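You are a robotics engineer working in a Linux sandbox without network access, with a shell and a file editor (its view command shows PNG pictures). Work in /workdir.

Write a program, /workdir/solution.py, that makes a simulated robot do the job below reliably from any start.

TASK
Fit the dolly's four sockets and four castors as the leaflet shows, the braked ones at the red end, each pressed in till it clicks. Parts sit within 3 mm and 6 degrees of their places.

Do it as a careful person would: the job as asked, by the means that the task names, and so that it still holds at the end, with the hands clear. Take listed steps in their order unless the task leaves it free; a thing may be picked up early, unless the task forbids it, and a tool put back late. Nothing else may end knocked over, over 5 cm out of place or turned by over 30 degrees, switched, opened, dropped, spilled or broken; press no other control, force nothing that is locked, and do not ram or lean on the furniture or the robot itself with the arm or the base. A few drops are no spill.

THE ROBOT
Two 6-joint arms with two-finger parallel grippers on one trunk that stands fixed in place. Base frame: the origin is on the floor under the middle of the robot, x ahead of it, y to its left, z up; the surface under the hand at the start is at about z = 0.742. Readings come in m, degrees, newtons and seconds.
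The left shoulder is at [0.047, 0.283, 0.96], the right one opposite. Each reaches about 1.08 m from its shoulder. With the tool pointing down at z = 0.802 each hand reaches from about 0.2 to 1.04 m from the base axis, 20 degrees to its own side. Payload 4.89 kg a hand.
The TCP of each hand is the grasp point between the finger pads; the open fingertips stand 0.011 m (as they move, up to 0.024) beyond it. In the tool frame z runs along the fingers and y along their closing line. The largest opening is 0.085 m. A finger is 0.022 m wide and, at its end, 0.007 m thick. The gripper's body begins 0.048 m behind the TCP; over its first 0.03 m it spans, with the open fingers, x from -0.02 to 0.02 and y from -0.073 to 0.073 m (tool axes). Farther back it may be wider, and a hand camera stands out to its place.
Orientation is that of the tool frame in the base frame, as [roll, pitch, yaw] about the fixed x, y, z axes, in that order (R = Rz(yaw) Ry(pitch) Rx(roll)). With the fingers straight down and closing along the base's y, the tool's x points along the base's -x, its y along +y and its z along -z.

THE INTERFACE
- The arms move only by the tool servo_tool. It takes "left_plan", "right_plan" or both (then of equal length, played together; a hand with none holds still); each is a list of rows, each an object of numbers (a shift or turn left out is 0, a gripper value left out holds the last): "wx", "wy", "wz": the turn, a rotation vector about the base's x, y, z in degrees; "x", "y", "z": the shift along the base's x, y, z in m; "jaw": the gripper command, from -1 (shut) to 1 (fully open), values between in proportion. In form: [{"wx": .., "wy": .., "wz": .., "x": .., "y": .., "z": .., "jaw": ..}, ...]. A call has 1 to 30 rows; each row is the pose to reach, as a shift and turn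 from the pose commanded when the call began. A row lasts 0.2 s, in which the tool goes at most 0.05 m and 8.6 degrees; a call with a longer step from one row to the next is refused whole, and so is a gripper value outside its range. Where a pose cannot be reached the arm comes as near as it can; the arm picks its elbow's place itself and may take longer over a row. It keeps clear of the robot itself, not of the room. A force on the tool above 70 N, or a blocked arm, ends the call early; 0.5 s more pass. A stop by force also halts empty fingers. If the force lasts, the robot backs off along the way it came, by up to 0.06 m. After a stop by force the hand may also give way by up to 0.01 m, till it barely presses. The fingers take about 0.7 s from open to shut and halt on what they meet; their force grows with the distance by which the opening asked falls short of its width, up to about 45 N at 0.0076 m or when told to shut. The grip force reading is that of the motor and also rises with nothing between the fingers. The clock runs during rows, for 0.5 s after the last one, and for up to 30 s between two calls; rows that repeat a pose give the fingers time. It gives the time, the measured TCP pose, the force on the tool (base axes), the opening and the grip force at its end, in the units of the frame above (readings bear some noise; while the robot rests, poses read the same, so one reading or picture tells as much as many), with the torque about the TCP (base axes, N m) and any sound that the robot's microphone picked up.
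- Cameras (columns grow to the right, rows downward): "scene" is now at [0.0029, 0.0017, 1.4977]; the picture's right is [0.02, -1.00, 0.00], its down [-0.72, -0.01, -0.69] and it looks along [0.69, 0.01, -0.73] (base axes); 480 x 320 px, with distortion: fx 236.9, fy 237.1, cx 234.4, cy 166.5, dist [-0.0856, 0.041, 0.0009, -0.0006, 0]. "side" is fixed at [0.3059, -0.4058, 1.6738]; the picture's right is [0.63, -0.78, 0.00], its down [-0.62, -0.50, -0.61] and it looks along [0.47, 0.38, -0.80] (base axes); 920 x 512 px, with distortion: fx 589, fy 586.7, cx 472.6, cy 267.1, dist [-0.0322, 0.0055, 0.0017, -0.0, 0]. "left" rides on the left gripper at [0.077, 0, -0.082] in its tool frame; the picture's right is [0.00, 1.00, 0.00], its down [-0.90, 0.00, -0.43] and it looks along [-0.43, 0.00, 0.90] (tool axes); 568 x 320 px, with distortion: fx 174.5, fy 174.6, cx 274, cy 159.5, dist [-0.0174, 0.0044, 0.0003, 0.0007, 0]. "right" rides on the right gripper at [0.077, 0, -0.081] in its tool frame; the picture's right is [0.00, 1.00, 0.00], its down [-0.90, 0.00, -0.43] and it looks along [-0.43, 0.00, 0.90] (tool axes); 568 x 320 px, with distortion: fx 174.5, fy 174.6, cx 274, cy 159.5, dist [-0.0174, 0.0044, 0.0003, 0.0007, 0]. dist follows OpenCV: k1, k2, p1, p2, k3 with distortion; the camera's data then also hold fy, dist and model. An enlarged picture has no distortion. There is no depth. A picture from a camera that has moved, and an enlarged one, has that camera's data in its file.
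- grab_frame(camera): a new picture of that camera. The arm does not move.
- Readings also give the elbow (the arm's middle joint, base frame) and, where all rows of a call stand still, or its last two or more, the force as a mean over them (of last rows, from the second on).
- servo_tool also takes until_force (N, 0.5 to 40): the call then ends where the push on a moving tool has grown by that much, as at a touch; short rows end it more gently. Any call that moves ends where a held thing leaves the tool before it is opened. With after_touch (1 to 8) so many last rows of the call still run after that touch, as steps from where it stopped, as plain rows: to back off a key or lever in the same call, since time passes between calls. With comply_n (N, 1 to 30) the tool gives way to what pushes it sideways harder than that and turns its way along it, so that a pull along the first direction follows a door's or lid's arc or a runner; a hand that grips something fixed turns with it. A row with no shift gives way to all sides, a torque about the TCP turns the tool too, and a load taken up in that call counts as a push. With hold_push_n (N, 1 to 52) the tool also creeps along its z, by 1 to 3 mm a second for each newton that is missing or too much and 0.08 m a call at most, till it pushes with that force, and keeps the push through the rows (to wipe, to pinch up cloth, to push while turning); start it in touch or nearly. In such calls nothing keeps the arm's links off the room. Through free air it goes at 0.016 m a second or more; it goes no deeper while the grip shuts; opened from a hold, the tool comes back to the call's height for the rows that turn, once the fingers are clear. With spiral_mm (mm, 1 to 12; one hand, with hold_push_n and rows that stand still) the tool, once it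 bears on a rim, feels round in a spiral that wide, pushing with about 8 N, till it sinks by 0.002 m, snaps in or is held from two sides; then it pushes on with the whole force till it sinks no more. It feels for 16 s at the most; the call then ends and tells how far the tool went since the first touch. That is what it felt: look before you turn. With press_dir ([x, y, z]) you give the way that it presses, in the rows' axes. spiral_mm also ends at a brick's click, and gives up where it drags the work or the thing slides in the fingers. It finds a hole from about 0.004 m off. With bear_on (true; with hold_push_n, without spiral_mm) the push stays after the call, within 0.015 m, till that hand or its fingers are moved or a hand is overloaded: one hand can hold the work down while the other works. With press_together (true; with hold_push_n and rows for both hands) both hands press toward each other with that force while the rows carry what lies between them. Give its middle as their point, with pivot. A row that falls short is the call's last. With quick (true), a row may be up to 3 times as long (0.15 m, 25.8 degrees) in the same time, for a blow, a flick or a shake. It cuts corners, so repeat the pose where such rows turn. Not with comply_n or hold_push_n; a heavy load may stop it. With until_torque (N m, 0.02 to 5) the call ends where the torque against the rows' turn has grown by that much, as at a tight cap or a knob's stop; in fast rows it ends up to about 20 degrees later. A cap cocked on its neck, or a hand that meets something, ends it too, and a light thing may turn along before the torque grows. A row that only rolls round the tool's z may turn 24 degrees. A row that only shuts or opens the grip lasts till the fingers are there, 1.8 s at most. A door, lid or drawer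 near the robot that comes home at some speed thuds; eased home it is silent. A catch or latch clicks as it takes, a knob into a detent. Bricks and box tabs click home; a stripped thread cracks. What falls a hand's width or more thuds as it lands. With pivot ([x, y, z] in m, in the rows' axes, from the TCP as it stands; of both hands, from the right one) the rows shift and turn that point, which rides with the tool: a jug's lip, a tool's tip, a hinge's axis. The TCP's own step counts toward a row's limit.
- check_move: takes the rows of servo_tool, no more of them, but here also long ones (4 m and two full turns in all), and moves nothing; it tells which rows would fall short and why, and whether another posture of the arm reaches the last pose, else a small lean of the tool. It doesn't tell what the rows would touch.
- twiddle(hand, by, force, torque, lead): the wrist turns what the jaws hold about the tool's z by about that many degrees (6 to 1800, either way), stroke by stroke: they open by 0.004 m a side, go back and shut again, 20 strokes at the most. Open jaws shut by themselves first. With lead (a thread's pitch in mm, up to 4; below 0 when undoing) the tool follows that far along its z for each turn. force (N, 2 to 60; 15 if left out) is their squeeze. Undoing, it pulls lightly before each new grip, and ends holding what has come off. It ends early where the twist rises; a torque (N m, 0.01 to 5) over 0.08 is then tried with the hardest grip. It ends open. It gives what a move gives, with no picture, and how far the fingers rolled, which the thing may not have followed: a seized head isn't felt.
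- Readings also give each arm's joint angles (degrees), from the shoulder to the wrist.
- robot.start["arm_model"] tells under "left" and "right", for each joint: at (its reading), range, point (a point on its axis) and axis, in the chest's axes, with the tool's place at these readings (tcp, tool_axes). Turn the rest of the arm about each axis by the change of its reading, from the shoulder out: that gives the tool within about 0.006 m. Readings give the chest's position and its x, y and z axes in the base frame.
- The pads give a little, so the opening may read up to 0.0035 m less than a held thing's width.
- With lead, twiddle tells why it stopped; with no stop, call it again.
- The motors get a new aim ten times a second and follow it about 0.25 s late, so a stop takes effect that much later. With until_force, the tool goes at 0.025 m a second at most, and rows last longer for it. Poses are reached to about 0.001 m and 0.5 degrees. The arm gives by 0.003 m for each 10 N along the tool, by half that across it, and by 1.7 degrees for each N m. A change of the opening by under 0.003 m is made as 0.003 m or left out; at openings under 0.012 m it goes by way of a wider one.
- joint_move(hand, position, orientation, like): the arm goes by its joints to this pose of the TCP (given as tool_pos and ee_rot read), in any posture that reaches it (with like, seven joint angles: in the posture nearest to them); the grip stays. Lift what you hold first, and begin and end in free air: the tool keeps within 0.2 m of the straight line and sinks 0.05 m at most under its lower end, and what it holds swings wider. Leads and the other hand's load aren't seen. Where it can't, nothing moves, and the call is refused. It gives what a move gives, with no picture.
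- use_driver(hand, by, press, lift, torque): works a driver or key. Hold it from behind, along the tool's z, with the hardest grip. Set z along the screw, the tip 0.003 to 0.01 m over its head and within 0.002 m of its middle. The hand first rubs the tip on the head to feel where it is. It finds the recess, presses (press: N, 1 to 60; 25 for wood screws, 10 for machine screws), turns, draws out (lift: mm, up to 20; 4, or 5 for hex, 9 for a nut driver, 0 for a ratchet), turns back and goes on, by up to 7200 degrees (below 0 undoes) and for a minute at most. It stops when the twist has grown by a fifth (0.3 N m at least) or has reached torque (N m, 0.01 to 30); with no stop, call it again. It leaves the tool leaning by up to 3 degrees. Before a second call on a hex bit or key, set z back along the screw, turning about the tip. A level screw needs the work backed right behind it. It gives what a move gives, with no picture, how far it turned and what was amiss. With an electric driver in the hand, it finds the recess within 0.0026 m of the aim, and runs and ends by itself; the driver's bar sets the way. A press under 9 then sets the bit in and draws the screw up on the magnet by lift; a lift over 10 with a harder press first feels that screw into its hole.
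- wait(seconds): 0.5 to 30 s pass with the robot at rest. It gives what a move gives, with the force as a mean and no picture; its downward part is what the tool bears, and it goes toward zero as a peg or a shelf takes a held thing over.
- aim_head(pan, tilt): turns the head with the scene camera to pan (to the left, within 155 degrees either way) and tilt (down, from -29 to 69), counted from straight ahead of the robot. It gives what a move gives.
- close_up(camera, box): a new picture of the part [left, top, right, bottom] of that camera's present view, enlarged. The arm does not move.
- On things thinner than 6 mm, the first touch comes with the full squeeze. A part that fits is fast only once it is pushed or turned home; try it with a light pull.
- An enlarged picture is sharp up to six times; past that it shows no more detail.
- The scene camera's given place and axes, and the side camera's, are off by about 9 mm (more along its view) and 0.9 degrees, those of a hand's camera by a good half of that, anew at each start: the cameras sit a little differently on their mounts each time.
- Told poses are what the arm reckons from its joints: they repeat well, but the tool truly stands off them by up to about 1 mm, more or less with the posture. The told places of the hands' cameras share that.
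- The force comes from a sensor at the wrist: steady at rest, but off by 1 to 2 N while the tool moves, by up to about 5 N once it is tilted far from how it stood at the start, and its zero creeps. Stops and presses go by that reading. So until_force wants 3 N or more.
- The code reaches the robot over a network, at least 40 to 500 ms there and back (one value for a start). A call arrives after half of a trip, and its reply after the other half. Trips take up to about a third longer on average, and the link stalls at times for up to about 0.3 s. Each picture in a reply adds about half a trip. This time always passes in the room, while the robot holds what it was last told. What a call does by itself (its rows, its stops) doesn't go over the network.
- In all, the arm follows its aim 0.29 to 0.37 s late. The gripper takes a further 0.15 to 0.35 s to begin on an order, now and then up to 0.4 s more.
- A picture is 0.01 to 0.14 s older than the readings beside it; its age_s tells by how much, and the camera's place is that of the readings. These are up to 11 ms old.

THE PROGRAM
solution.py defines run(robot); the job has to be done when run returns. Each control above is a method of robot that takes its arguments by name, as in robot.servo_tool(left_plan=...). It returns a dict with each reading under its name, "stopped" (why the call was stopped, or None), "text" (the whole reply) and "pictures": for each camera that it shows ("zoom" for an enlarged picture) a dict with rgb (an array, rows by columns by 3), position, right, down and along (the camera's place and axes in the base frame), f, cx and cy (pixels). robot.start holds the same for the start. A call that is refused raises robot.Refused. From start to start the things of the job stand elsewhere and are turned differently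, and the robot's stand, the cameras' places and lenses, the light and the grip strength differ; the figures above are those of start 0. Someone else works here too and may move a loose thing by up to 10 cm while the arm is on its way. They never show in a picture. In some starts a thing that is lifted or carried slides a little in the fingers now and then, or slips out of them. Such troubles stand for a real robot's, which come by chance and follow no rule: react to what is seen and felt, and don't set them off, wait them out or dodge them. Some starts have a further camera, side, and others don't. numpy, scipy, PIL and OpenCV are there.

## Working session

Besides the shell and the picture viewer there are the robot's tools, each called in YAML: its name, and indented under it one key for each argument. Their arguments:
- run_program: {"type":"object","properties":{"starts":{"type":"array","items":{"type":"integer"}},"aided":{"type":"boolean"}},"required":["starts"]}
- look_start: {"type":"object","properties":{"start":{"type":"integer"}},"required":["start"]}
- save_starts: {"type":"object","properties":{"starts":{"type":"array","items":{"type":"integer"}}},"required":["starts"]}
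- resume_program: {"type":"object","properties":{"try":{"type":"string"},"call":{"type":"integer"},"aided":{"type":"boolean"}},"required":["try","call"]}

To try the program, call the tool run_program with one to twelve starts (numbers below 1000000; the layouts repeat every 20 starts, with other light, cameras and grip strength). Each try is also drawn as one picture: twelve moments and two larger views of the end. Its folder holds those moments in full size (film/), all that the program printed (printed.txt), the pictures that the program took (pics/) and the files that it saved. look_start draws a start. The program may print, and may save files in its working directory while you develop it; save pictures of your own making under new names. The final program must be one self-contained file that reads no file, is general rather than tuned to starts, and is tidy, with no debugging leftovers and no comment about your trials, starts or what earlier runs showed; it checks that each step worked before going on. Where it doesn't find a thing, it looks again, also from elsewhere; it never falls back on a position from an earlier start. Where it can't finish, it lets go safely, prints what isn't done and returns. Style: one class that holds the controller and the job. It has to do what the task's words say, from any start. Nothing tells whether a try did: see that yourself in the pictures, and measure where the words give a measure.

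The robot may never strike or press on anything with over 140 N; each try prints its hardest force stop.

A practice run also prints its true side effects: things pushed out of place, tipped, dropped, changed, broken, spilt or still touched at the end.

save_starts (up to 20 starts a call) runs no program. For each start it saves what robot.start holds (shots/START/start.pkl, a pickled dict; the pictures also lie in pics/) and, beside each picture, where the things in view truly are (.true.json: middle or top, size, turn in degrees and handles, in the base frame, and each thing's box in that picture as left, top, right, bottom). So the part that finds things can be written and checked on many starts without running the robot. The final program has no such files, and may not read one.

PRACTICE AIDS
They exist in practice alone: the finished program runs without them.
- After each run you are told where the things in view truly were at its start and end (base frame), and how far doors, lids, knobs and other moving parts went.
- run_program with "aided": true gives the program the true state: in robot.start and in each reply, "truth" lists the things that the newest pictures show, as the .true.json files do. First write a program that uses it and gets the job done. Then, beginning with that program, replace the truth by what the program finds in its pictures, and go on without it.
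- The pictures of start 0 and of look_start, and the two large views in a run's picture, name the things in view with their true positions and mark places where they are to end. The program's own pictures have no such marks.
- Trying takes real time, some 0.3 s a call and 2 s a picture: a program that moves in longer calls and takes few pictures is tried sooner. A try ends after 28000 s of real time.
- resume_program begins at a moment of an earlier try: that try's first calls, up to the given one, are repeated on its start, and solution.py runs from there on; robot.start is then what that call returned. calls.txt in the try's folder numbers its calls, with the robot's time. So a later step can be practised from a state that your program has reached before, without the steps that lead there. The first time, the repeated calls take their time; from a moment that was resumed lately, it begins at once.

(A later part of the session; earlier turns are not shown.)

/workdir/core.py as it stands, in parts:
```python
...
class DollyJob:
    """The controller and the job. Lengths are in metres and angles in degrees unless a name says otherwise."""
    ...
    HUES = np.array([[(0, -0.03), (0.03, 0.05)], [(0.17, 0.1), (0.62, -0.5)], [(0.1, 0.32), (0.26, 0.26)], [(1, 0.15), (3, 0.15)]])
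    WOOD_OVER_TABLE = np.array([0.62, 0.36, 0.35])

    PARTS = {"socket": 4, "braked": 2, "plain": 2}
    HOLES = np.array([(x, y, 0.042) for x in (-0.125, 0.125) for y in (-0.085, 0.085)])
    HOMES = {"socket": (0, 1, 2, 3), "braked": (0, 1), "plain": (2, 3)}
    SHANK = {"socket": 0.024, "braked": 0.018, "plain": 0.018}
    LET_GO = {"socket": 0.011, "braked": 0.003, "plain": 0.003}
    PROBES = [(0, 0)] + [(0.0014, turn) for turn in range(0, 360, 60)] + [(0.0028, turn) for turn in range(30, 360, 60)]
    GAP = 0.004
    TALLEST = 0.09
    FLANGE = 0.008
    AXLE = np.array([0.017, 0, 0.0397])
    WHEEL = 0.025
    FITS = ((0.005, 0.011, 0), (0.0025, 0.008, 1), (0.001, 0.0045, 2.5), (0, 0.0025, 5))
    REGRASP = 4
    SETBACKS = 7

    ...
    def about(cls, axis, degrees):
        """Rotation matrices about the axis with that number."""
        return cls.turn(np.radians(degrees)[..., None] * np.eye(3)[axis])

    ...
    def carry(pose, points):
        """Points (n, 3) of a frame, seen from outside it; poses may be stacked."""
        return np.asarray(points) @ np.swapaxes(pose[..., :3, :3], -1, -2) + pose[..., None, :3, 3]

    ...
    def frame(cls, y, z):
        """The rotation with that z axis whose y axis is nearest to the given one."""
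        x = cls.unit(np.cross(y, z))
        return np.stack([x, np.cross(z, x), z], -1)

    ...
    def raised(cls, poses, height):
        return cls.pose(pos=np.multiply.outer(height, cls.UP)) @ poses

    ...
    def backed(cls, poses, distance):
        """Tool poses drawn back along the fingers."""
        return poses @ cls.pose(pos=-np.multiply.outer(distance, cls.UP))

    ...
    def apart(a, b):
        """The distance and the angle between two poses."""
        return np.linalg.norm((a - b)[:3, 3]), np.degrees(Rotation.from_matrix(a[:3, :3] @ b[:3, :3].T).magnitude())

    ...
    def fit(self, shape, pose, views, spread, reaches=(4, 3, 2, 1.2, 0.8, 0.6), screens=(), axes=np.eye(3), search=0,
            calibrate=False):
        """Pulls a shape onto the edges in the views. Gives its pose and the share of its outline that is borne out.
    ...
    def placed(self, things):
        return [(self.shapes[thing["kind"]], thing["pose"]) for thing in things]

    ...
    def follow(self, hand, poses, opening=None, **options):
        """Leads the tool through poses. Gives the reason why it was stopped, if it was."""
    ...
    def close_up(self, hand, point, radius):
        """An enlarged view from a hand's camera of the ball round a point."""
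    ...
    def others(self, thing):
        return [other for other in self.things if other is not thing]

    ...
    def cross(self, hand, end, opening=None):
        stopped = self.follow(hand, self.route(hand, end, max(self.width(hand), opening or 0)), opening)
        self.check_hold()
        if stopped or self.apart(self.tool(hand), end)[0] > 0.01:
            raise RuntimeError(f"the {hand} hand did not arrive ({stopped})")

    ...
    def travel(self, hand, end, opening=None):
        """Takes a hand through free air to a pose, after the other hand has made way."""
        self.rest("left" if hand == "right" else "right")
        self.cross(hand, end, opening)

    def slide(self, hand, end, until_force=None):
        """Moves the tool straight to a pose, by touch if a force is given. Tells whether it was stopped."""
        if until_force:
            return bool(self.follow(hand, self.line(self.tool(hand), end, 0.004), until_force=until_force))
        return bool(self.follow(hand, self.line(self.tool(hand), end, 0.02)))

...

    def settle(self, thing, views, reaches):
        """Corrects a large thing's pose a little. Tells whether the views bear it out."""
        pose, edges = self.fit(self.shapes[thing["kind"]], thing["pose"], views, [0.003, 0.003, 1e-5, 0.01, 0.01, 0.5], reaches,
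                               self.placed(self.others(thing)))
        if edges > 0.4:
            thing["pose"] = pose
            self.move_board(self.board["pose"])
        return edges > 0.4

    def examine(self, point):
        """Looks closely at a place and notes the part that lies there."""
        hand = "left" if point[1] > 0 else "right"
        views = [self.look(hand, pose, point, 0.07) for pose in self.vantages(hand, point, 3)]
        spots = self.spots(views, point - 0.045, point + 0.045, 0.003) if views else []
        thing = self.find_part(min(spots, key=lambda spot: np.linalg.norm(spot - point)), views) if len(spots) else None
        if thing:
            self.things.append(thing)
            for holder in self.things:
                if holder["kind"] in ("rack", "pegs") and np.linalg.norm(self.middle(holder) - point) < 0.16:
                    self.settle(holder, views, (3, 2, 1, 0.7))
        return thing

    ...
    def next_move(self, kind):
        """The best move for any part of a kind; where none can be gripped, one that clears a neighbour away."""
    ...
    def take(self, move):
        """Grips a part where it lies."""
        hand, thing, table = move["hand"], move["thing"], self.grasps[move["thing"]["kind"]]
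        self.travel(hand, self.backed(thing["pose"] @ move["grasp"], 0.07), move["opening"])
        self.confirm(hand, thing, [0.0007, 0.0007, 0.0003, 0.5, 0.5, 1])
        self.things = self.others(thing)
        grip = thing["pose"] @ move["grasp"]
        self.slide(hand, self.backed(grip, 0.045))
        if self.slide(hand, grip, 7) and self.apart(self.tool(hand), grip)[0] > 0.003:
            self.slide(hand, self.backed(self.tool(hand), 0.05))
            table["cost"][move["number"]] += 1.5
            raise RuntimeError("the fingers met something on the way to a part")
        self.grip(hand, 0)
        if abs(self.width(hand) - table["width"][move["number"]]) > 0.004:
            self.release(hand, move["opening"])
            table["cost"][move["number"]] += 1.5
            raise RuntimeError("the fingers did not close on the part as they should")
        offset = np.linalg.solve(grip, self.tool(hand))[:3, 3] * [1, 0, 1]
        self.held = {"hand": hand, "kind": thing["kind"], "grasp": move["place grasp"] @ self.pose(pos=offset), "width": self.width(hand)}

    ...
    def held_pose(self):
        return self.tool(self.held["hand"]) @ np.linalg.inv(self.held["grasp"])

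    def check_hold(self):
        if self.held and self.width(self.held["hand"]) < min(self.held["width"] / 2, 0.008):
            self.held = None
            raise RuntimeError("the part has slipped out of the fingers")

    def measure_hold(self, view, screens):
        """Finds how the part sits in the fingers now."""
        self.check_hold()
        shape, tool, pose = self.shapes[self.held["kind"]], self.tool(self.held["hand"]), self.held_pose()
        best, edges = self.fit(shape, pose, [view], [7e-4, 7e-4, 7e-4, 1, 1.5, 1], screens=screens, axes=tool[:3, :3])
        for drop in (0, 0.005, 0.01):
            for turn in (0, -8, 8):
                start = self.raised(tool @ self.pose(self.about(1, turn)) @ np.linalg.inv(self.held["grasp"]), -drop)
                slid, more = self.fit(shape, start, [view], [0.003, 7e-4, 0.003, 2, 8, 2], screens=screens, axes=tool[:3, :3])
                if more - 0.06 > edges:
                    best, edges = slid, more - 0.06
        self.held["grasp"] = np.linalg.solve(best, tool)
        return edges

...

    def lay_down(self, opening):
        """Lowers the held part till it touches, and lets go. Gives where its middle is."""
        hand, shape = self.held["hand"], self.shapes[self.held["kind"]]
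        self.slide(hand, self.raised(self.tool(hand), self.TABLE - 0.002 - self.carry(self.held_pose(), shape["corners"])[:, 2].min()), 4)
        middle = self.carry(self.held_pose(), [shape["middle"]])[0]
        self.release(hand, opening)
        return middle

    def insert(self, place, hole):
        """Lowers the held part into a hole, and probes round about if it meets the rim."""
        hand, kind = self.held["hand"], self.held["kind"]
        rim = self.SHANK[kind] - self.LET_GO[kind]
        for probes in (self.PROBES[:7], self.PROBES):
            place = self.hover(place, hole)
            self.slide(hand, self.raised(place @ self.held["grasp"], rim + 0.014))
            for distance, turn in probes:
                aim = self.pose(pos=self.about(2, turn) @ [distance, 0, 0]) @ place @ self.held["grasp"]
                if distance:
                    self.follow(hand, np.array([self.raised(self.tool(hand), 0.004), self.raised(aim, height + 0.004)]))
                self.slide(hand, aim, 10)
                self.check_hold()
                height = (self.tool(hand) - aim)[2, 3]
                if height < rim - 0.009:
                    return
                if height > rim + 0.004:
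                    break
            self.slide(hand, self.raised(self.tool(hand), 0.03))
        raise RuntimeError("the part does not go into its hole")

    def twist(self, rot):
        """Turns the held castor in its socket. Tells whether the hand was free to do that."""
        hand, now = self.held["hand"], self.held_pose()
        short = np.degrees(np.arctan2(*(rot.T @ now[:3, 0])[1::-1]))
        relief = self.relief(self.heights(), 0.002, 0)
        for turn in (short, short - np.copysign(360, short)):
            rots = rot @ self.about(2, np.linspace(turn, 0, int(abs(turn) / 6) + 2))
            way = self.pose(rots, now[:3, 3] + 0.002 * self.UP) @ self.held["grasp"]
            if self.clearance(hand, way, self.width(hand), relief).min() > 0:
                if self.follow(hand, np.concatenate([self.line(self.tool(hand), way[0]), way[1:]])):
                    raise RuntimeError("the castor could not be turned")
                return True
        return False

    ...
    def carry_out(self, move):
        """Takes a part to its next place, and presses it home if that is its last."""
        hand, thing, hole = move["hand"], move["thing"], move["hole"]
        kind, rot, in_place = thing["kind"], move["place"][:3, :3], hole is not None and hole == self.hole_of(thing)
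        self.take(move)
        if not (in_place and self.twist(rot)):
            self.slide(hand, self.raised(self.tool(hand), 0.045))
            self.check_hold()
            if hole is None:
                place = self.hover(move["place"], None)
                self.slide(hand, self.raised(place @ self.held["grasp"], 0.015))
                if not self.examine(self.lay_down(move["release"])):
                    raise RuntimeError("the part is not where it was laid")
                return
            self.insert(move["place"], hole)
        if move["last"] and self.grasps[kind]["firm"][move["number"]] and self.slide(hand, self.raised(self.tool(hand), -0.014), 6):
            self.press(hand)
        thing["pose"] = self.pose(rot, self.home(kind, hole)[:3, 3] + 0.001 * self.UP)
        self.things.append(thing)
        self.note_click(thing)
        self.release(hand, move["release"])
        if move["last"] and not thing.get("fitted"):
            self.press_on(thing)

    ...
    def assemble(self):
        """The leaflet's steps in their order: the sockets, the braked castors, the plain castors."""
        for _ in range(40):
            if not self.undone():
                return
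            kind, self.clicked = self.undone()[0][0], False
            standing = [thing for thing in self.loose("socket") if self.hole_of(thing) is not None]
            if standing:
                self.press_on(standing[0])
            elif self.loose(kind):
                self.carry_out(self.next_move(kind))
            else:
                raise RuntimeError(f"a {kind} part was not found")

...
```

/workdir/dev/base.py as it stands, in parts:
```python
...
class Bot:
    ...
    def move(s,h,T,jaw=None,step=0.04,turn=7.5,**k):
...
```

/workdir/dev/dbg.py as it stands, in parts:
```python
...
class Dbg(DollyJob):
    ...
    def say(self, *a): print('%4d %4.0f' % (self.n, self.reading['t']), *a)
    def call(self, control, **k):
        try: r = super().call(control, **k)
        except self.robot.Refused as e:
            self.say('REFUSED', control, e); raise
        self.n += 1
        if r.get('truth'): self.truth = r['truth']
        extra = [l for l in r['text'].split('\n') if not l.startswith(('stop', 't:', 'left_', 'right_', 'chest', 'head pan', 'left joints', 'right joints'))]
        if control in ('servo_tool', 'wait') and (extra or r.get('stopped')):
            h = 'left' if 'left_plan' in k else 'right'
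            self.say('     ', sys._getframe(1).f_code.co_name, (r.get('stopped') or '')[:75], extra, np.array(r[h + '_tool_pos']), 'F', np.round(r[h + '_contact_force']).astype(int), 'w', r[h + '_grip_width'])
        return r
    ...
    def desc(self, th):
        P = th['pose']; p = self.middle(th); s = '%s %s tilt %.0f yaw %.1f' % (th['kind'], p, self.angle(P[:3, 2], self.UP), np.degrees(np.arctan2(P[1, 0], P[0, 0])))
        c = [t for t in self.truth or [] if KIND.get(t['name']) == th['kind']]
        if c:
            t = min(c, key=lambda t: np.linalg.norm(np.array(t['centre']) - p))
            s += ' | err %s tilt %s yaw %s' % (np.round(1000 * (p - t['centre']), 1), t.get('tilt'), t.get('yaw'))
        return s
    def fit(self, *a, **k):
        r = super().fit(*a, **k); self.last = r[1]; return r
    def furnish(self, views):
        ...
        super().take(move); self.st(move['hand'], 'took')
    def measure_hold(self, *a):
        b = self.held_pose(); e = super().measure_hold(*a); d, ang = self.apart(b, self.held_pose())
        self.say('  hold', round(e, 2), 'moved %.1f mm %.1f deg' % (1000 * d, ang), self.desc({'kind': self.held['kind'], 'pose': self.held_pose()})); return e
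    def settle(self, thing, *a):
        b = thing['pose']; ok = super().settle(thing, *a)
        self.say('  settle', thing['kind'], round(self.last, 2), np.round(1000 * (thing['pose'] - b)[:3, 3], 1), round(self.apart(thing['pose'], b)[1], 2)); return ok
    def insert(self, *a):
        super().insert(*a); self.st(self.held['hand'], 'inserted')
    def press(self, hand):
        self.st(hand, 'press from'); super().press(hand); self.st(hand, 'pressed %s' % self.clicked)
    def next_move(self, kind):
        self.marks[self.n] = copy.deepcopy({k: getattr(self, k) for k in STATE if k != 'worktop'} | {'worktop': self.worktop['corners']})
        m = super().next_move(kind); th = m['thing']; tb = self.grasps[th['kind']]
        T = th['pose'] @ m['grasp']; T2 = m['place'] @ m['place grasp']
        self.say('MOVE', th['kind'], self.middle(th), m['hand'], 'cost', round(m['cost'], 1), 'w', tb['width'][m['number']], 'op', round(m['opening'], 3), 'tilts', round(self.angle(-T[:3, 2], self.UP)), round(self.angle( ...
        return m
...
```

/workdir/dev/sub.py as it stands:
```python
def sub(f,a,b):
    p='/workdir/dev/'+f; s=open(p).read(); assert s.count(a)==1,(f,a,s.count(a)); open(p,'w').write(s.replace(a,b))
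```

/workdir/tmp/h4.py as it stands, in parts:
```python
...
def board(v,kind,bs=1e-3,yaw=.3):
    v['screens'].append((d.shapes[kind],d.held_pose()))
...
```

```bash
cd /workdir; cat dev/sub.py; cat > tmp/e1.py <<'E'
import sys; sys.path.insert(0,'/workdir/dev')
from sub import sub
sub('p00_head.py','''    PROBES = [(0, 0)] + [(0.0014, turn) for turn in range(0, 360, 60)] + [(0.0028, turn) for turn in range(30, 360, 60)]
''','''    PROBES = sorted(((0.0014 * step + 0.0007 * (row % 2), 0.0012 * row, 0) for row in range(-2, 3) for step in range(-4, 5)),
                    key=lambda probe: np.hypot(probe[0], 2 * probe[1]))
''')
sub('p70_job.py','''            table["cost"][move["number"]] += 1.5
            raise RuntimeError("the fingers met''','''            raise RuntimeError("the fingers met''')
sub('p70_job.py','''            table["cost"][move["number"]] += 1.5
            raise RuntimeError("the fingers did''','''            raise RuntimeError("the fingers did''')
s=open('/workdir/dev/p70_job.py').read()
a=s.index('    def measure_hold'); b=s.index('    def lay_down')
s=s[:a]+'''    def measure_hold(self, view):
        """Finds how the part sits in the fingers now; it may have slid and turned in them."""
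        self.check_hold()
        shape, tool, pose = self.shapes[self.held["kind"]], self.tool(self.held["hand"]), self.held_pose()
        best, edges = self.fit(shape, pose, [view], [7e-4, 7e-4, 7e-4, 1, 1.5, 1], axes=tool[:3, :3], search=6)
        pads, wanted = self.backed(tool, -0.012), edges + 0.06
        for turn in (0, -12, 12, -24, 24):
            start = pads @ self.pose(self.about(1, turn)) @ np.linalg.solve(pads, pose)
            slid, more = self.fit(shape, start, [view], [0.003, 7e-4, 0.003, 2, 6, 2], axes=tool[:3, :3], search=12)
            if more > wanted:
                best, edges, wanted = slid, more, more
        if edges < 0.33:
            raise RuntimeError("the part does not show in the fingers as it should")
        self.held["grasp"] = np.linalg.solve(best, tool)

    def sight_board(self, view):
        """The board's pose as it shows from here, past the held part."""
        screens = self.placed(self.others(self.board)) + [(self.shapes[self.held["kind"]], self.held_pose())]
        pose, edges = self.fit(self.shapes["board"], self.board["pose"], [view], [0.001, 0.001, 0.001, 0.01, 0.01, 0.3],
                               (5, 3, 2, 1, 0.7), screens)
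        if edges < 0.4:
            raise RuntimeError("the board is no longer where it was")
        return pose

    def hover(self, place, on_board):
        """Brings the held part over a place, and looks how it sits and where the board is. Gives the place as seen."""
        hand, seen = self.held["hand"], place
        for _ in range(3):
            aim = self.raised(seen @ self.held["grasp"], 0.05)
            self.travel(hand, aim)
            view = self.close_up(hand, seen[:3, 3] + 0.04 * self.UP, 0.065)
            self.measure_hold(view)
            if on_board:
                seen = self.sight_board(view) @ np.linalg.solve(self.board["pose"], place)
            distance, angle = self.apart(aim, self.raised(seen @ self.held["grasp"], 0.05))
            if distance < 0.005 and angle < 4:
                break
        return seen

'''+s[b:]
a=s.index('    def insert'); b=s.index('    def twist')
s=s[:a]+'''    def insert(self, place):
        """Lowers the held part into a hole. If it meets the rim, probes round about, mostly along the camera's sight."""
        hand, kind = self.held["hand"], self.held["kind"]
        rim = self.SHANK[kind] - self.LET_GO[kind]
        for count in (9, 27):
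            target = self.hover(place, True) @ self.held["grasp"]
            sight = (self.held_pose() - self.tool(hand) @ self.seat[hand])[:3, 3]
            self.slide(hand, self.raised(target, rim + 0.014))
            height = None
            for probe in self.PROBES[:count]:
                aim = self.pose(pos=self.frame(np.cross(self.UP, sight), self.UP) @ probe) @ target
                if height is not None:
                    self.follow(hand, np.array([self.raised(self.tool(hand), 0.004), self.raised(aim, height + 0.004)]))
                self.slide(hand, aim, 10)
                self.check_hold()
                height = (self.tool(hand) - aim)[2, 3]
                if height < rim - 0.009:
                    return
                if height > rim + 0.007:
                    break
            self.slide(hand, self.raised(self.tool(hand), 0.03))
        raise RuntimeError("the part does not go into its hole")

'''+s[b:]
open('/workdir/dev/p70_job.py','w').write(s)
sub('p70_job.py','self.hover(move["place"], None)','self.hover(move["place"], False)')
sub('p70_job.py','self.insert(move["place"], hole)','self.insert(move["place"])')
sub('p70_job.py','''                self.carry_out(self.next_move(kind))
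''','''                move = self.next_move(kind)
                try:
                    self.carry_out(move)
                except RuntimeError:
                    self.grasps[kind]["cost"][move["number"]] += 1.5
                    raise
''')
s=open('/workdir/dev/p50_look.py').read()
a=s.index('    def settle'); b=s.index('    def examine')
s=s[:a]+'''    def settle(self, holder, views):
        """Corrects a holder's pose a little, if the views bear that out."""
        pose, edges = self.fit(self.shapes[holder["kind"]], holder["pose"], views, [0.003, 0.003, 1e-5, 0.01, 0.01, 0.5],
                               (3, 2, 1, 0.7), self.placed(self.others(holder)))
        if edges > 0.4:
            holder["pose"] = pose

'''+s[b:]
s=s.replace('self.settle(holder, views, (3, 2, 1, 0.7))','self.settle(holder, views)')
open('/workdir/dev/p50_look.py','w').write(s)
s=open('/workdir/dev/dbg.py').read()
a=s.index('    def measure_hold'); b=s.index('    def insert')
s=s[:a]+'''    def measure_hold(self, *a):
        b = self.held_pose(); self.all = []
        try: super().measure_hold(*a)
        finally:
            if self.held:
                d, ang = self.apart(b, self.held_pose())
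                self.say('  hold', np.round(self.all, 2), 'moved %.1f mm %.1f deg' % (1000 * d, ang), self.desc({'kind': self.held['kind'], 'pose': self.held_pose()}))
    def sight_board(self, view):
        P = self.board['pose']
        try:
            P = super().sight_board(view); return P
        finally:
            h = self.carry(np.linalg.inv(self.board['pose']), [self.held_pose()[:3, 3] - [0, 0, 0.06]])
            self.say('  board', round(self.last, 2), np.round(1000 * (self.carry(P, h) - self.carry(self.board['pose'], h))[0], 1), round(self.apart(P, self.board['pose'])[1], 2))
'''+s[b:]
s=s.replace("self.last = r[1]; return r","self.last = r[1]; self.all = self.all[-8:] + [r[1]]; return r").replace("    n = 0\n","    n = 0; all = []\n")
s=s.replace("(r.get('stopped') or '')[:75], extra,","re.sub(r'stopped in row|hand.: |the force on the tool changed by as much as was asked.*|the force on the tool changed by.*', '', r.get('stopped') or '')[:90], extra or '',")
open('/workdir/dev/dbg.py','w').write(s)
E
python3 tmp/e1.py; ./build.sh dbg.py zd.py; python3 -c "
import core;print([(round(1000*a,1),round(1000*b,1)) for a,b,c in core.DollyJob.PROBES[:27]])"; cat dev/p25_search.py
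```

```text
def sub(f,a,b):
    p='/workdir/dev/'+f; s=open(p).read(); assert s.count(a)==1,(f,a,s.count(a)); open(p,'w').write(s.replace(a,b))
[(0.0, 0.0), (-1.4, 0.0), (1.4, 0.0), (-0.7, -1.2), (0.7, -1.2), (-0.7, 1.2), (0.7, 1.2), (-2.8, 0.0), (2.8, 0.0), (-2.1, -1.2), (2.1, -1.2), (-2.1, 1.2), (2.1, 1.2), (-4.2, 0.0), (4.2, 0.0), (-3.5, -1.2), (3.5, -1.2), (-3.5, 1.2), (3.5, 1.2), (0.0, -2.4), (0.0, 2.4), (-1.4, -2.4), (1.4, -2.4), (-1.4, 2.4), (1.4, 2.4), (-4.9, -1.2), (4.9, -1.2)]
    # ------------------------------------------------------------------ finding shapes by their colours

    def silhouette(self, view, placed, rim=0):
        """The pixels that some shapes, each with its pose, cover, and a rim of so many pixels."""
        mask = np.zeros(view["size"][::-1], np.uint8)
        for shape, pose in placed:
            for solid in shape["solids"]:
                local = self.carry(np.linalg.solve(self.camera_pose(view), pose), solid["corners"])
                ahead, behind = local[local[:, 2] > self.NEAR], local[local[:, 2] <= self.NEAR, None]
                cuts = ahead + (behind - ahead) * (self.NEAR - ahead[:, 2:]) / (behind - ahead)[..., 2:]
                local = np.concatenate([ahead, cuts.reshape(-1, 3)])
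                if len(local):
                    pixels = local[:, :2] / local[:, 2:] * view["f"] + view["centre"]
                    cv2.fillConvexPoly(mask, cv2.convexHull(np.rint(pixels).astype(np.int32)), 1)
        return cv2.dilate(mask, np.ones((2 * rim + 1, 2 * rim + 1), np.uint8)) > 0

    def placed(self, things):
        return [(self.shapes[thing["kind"]], thing["pose"]) for thing in things]

    def odds(self, view, explained):
        """How much each pixel speaks for each paint, judged against the table's colour there; then the edge field."""
        image = cv2.GaussianBlur(view["image"], (0, 0), 0.8)
        colour = np.log(image + 5)
        seen = self.silhouette(view, [(self.worktop, np.eye(4))]) & ~self.silhouette(view, view["screens"], 6)
        bare = seen & ~self.silhouette(view, self.placed(self.things)) & (image[..., 1] > 30)
        if bare.mean() > 0.04:
            green = colour[bare] @ [-1, 1.5, -0.5]
            colour -= np.median(colour[bare][green >= np.percentile(green, 90) - 0.1], 0)
        else:
            colour -= np.median(colour, (0, 1)) - self.WOOD_OVER_TABLE
        hue, shade = colour[..., ::2] - colour[..., 1:2], colour.mean(2)
        blur = 0.04 + 2 / (image.mean(2) + 5)
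        shares = []
        for first, last in self.HUES:
            along = np.clip((hue - first) @ (last - first) / np.sum((last - first) ** 2), 0, 1)
            shares.append((1 + np.sum((hue - first - along[..., None] * (last - first)) ** 2, 2) / blur ** 2) ** -3)
        shares[2] *= 0.5 + (np.exp(-shade) / 1.7) ** 3
        table, wood, neutral, red = shares / np.sum(shares, 0)
        glare = np.clip((image.max(2) - 230) / 20, 0, 1) * neutral
        stripe = self.silhouette(view, self.placed(self.stripe()), 3) * red
        wood, neutral, red = wood + stripe, neutral - glare, red - stripe
        light = 1 / (1 + np.exp(-(shade - 0.05) / 0.1))
        odds = np.dstack([neutral * (1 - 1.5 * light) - table - wood - red - glare,
                          neutral - table - wood - 0.5 * red - 0.3 * glare,
                          neutral - 0.7 * table - 0.3 * wood + 0.2 * glare,
                          1.5 * red - table - wood - 0.5 * neutral - glare,
                          wood + 0.5 * glare - table, neutral + glare + 0.3 * wood - table, table, self.edge_field(view, 2.5)])
        seen[0, 0] = False
        return odds.astype(np.float32) * (seen & ~self.silhouette(view, self.placed(explained), 3))[..., None]

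    def printed(self):
        """The known things that bear the colours of parts."""
        return [thing for thing in self.things if thing["kind"] in self.PARTS or thing["kind"] == "leaflet"]

    def stripe(self):
        return [{"kind": "red end", "pose": thing["pose"]} for thing in self.things if thing["kind"] == "board"]

    def stencil(self, shape, sight, count):
        """What shows of a shape from one side: points spread over it, their paints, its area; edge points, their directions."""
        across = self.unit(np.cross(sight, np.eye(3)[np.argmin(np.abs(sight))]))
        axes = np.array([across, np.cross(sight, across)])
        extent = shape["corners"] @ axes.T
        low, size = extent.min(0), np.ptp(extent, axis=0)
        grid = (low + size * (np.arange(3 * count)[:, None] * [0.7548777, 0.5698403] % 1)) @ axes
        shares = self.pierce(shape, grid + 0.5 * sight, grid - 0.5 * sight)
        hit = np.flatnonzero(shares.min(1) < 1)
        area, hit = size.prod() * len(hit) / len(grid), np.resize(hit, count)
        paints = np.array([self.PAINTS.index(solid["paint"]) for solid in shape["solids"]])
        edges, along, weight = self.open_edges(shape, 2 * sight)
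        picks = np.searchsorted(np.cumsum(weight) / weight.sum(), np.arange(count) * 0.618034 % 1)
        points = grid[hit] + (0.5 - shares[hit].min(1, keepdims=True)) * sight
        return np.float32(points), paints[shares[hit].argmin(1)], area, np.float32(edges[picks]), np.float32(along[picks])

    def stencils(self, shape):
        """Stencils of a shape for sides all round."""
        if "stencils" not in shape:
            rise = np.linspace(-0.995, 0.995, 200)
            sights = self.about(2, 137.508 * np.arange(200)) @ [1, 0, 0] * np.sqrt(1 - rise ** 2)[:, None] + rise[:, None] * self.UP
            shape["stencils"] = (sights, *map(np.array, zip(*(self.stencil(shape, sight, 128) for sight in sights))))
        return shape["stencils"]

    def support(self, shape, poses, views, odds, count=128):
        """For each pose, the area (m2, over all views) for which colours and edges speak, less that against it."""
        sights, points, paints, areas, edges, along = self.stencils(shape)
        total = 0
        for view, odd in zip(views, odds):
            local = np.float32(np.linalg.inv(self.camera_pose(view)) @ poses)
            middle = local[:, :3, :3] @ shape["middle"] + local[:, :3, 3]
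            side = np.argmax(np.einsum("nij,ni->nj", local[:, :3, :3], -middle) @ sights.T, 1)
            seen = self.carry(local, np.concatenate([points[side, :count], edges[side, :count]], 1))
            seen = seen[..., :2] / np.maximum(seen[..., 2:], 1e-3)
            pixels = (seen * np.float32(view["f"]) + np.float32(view["centre"] + 0.5)).clip(0, view["size"] - 1).astype(int)
            columns, rows = np.moveaxis(pixels * np.all(pixels % (view["size"] - 1), -1, keepdims=True), -1, 0)
            colour = odd[rows[:, :count], columns[:, :count], paints[side, :count]]
            field = odd[rows[:, count:], columns[:, count:], -2:]
            run = along[side, :count] @ np.swapaxes(local[:, :3, :3], 1, 2)
            x, y = np.moveaxis(run[..., :2] - seen[:, count:] * run[..., 2:], -1, 0)
            edge = (field[..., 0] * (y * y - x * x) - field[..., 1] * 2 * x * y) / (x * x + y * y + 1e-6)
            total = total + areas[side] * np.mean(colour + 2 * edge, 1)
        return total

    def climb(self, shape, poses, views, odds, shift, spin):
        """The few best supported poses that are reached from the given ones by ever smaller random steps."""
        scores = self.support(shape, poses, views, odds, 48)
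        for keep, size in zip((300, 300, 200, 150, 100, 70, 50, 40, 30, 20), np.geomspace(1, 0.12, 10)):
            poses = poses[np.argsort(-scores)[:keep]]
            steps = self.random.normal(size=(2, len(poses), 12, 3)) * size * (np.arange(12) > 0)[:, None]
            middle = self.carry(poses, [shape["middle"]])
            rots = self.turn(steps[0] * np.radians(spin)) @ poses[:, None, :3, :3]
            tried = self.pose(rots, middle + steps[1] * np.array(shift) - rots @ shape["middle"])
            scores = self.support(shape, tried.reshape(-1, 4, 4), views, odds, 48 if keep > 150 else 128).reshape(-1, 12)
            poses, scores = tried[np.arange(len(tried)), scores.argmax(1)], scores.max(1)
        return poses[np.argsort(-scores)], np.sort(scores)[::-1]

    def find_furniture(self, kind, views):
        """A large thing that stands flat on the table, sought where nothing known is; None if it doesn't show."""
        shape, odds = self.shapes[kind], [self.odds(view, self.things) for view in views]
        places = self.random.uniform([0.45, -0.6, self.TABLE], [1.25, 0.6, self.TABLE], (6000, 3))
        yaws = self.random.uniform(-1, 1, len(places)) * (50 if kind == "leaflet" else 180)
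        best = self.climb(shape, self.pose(self.about(2, yaws), places), views, odds, [0.025, 0.025, 0], [0, 0, 12])[0][0]
        starts = [best @ self.pose(self.about(2, yaw), [x, 0, 0]) for yaw in (0, -6, 6) for x in (0, -0.012, 0.012)]
        pose, edges = max((self.fit(shape, start, views, [0.01, 0.01, 1e-5, 0.01, 0.01, 4], (12, 8, 6, 4, 3), self.placed(self.things))
                           for start in starts[:9 if kind == "leaflet" else 1]), key=lambda result: result[1])
        if kind == "board":
            ways = pose @ self.pose(self.about(2, np.array([0, 180])))
            pose = ways[np.argmax(self.support(self.shapes["red end"], ways, views, odds))]
        return {"kind": kind, "pose": pose} if edges > 0.25 else None

    def sample(self, view, picture, points):
        """A picture's values at points, zero outside it, and which points it shows."""
        pixels = self.project(view, points)[0] + 0.5
        shown = np.all((pixels > 0) & (pixels < view["size"]), -1)
        pixels = pixels.clip(0, view["size"] - 1).astype(int)
        return shown * picture[pixels[..., 1], pixels[..., 0]], shown

    def slab(self, outline):
        """The table's top as a shape, from its outline."""
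        return self.shape([self.loft("green", [1000 * np.c_[outline, np.full(len(outline), self.TABLE - dz)] for dz in (0.001, 0)])], 1)

    def find_worktop(self, views):
        """The table's top, as the hull of its colour in the views."""
        self.worktop = self.slab(cv2.boxPoints((self.AREA.mean(0), self.AREA[1] - self.AREA[0], 0)))
        grid = np.moveaxis(np.mgrid[self.AREA[0, 0]:self.AREA[1, 0]:0.005, self.AREA[0, 1]:self.AREA[1, 1]:0.005, self.TABLE:1], 0, -1)[:, :, 0]
        green = np.max([self.sample(view, self.odds(view, [])[..., self.PAINTS.index("green")], grid)[0] for view in views], 0)
        patches = ndimage.label(ndimage.binary_opening(green > 0.7, iterations=3))[0]
        largest = patches == 1 + np.argmax(np.bincount(patches.ravel(), minlength=2)[1:])
        if largest.mean() > 0.1:
            self.worktop = self.slab(cv2.approxPolyDP(cv2.convexHull(np.float32(grid[largest, :2])), 0.006, True)[:, 0])

    def on_worktop(self, places):
        """How far places lie inside the table's edge."""
        sides = self.worktop["planes"][2:]
        return -(places[..., :2] @ sides[:, :2].T + sides[:, 3]).max(-1)

    def spots(self, views, low, high, step):
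        """Places between two corners where the views agree on the colours of a part not yet known, the best first."""
        grid = np.moveaxis(np.mgrid[low[0]:high[0]:step, low[1]:high[1]:step, 0.014:0.08:0.009], 0, -1) + self.TABLE * self.UP
        total, count = 0, 0.4
        for view in views:
            pitch = np.linalg.norm(self.camera_pose(view)[:3, 3] - grid.mean((0, 1, 2))) / view["f"]
            likeness = cv2.GaussianBlur(self.odds(view, self.printed())[..., [1, 3]].max(2).clip(0, 1), (0, 0), 0.007 / pitch)
            likeness, shown = self.sample(view, np.sqrt(np.maximum(likeness - 0.05, 0)), grid)
            total, count = total + likeness, count + shown
        likeness = total / count * (self.on_worktop(grid[:, :, :1]) > 0.012)
        peaks = (likeness == ndimage.maximum_filter(likeness, int(0.04 / step))) & (likeness > 0.3)
        return grid[peaks][np.argsort(-likeness[peaks])]

    def find_part(self, point, views):
        """The likeliest part near a point; None if no shape is borne out there."""
        odds = [self.odds(view, self.printed()) for view in views]
        guesses = []
        for kind in self.PARTS:
            shape = self.shapes[kind]
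            size = np.ptp(shape["corners"], axis=0).max()
            rots = Rotation.random(6000, self.random).as_matrix()
            places = point + self.random.normal(size=(len(rots), 3)) * (0.002 + size / 6) - rots @ shape["middle"]
            poses, scores = self.climb(shape, self.pose(rots, places), views, odds, size / 14, 14)
            axes = poses[:, :3, 2:3] if kind == "socket" else poses[:, :3, :3]
            alike = np.einsum("aij,bij->abj", axes, axes).min(2) > np.cos(np.radians(20))
            guesses += [(scores[n], kind, poses[n]) for n in np.flatnonzero(~np.tril(alike, -1).any(1))[:3]]
        least = 0.7 * max(guess[0] for guess in guesses)
        found = [self.judge(kind, pose, views, odds, 4) for score, kind, pose in guesses if score >= least]
        for turns in (np.arange(0, 360, 12), np.array([0, -3, 3, -6, 6])) if found else ():
            _, _, kind, pose = max(found, key=lambda entry: entry[0])
            starts = self.variations(kind, pose, turns)
            order = np.argsort(-self.support(self.shapes[kind], starts, views, odds))
            found += [self.judge(kind, start, views, odds, 2.5) for start in starts[order[:8]]]
        merit, edges, kind, pose = max(found, key=lambda entry: entry[0], default=(0, 0, None, None))
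        return {"kind": kind, "pose": pose} if merit > 2.6e-4 * len(views) and edges > 0.45 else None

    def variations(self, kind, pose, turns):
        """Poses in which a socket is tipped, or a castor's fork is swung round its wheel, by those angles."""
        rots = self.about(1, turns)
        if kind == "socket":
            pose = self.pose(self.frame(np.cross(self.UP + [1e-3, 0, 0], pose[:3, 2]), pose[:3, 2]), pose[:3, 3])
        elif np.ptp(turns) > 180:
            rots = np.concatenate([rots, rots @ self.about(2, 180)])
        pivot = self.shapes[kind]["middle"] if kind == "socket" else self.AXLE
        return pose @ self.pose(rots, pivot - rots @ pivot)

    def judge(self, kind, pose, views, odds, reach):
        """Fits a part from a first guess. Gives its merit, the share of its edges that show, its kind and its pose."""
        shape = self.shapes[kind]
        pose, edges = self.fit(shape, pose, views, [reach / 800] * 3 + [3 * reach] * 3, np.geomspace(reach, 0.6, 6),
                               self.placed(self.things))
        return edges * self.support(shape, pose[None], views, odds)[0], edges, kind, pose
```

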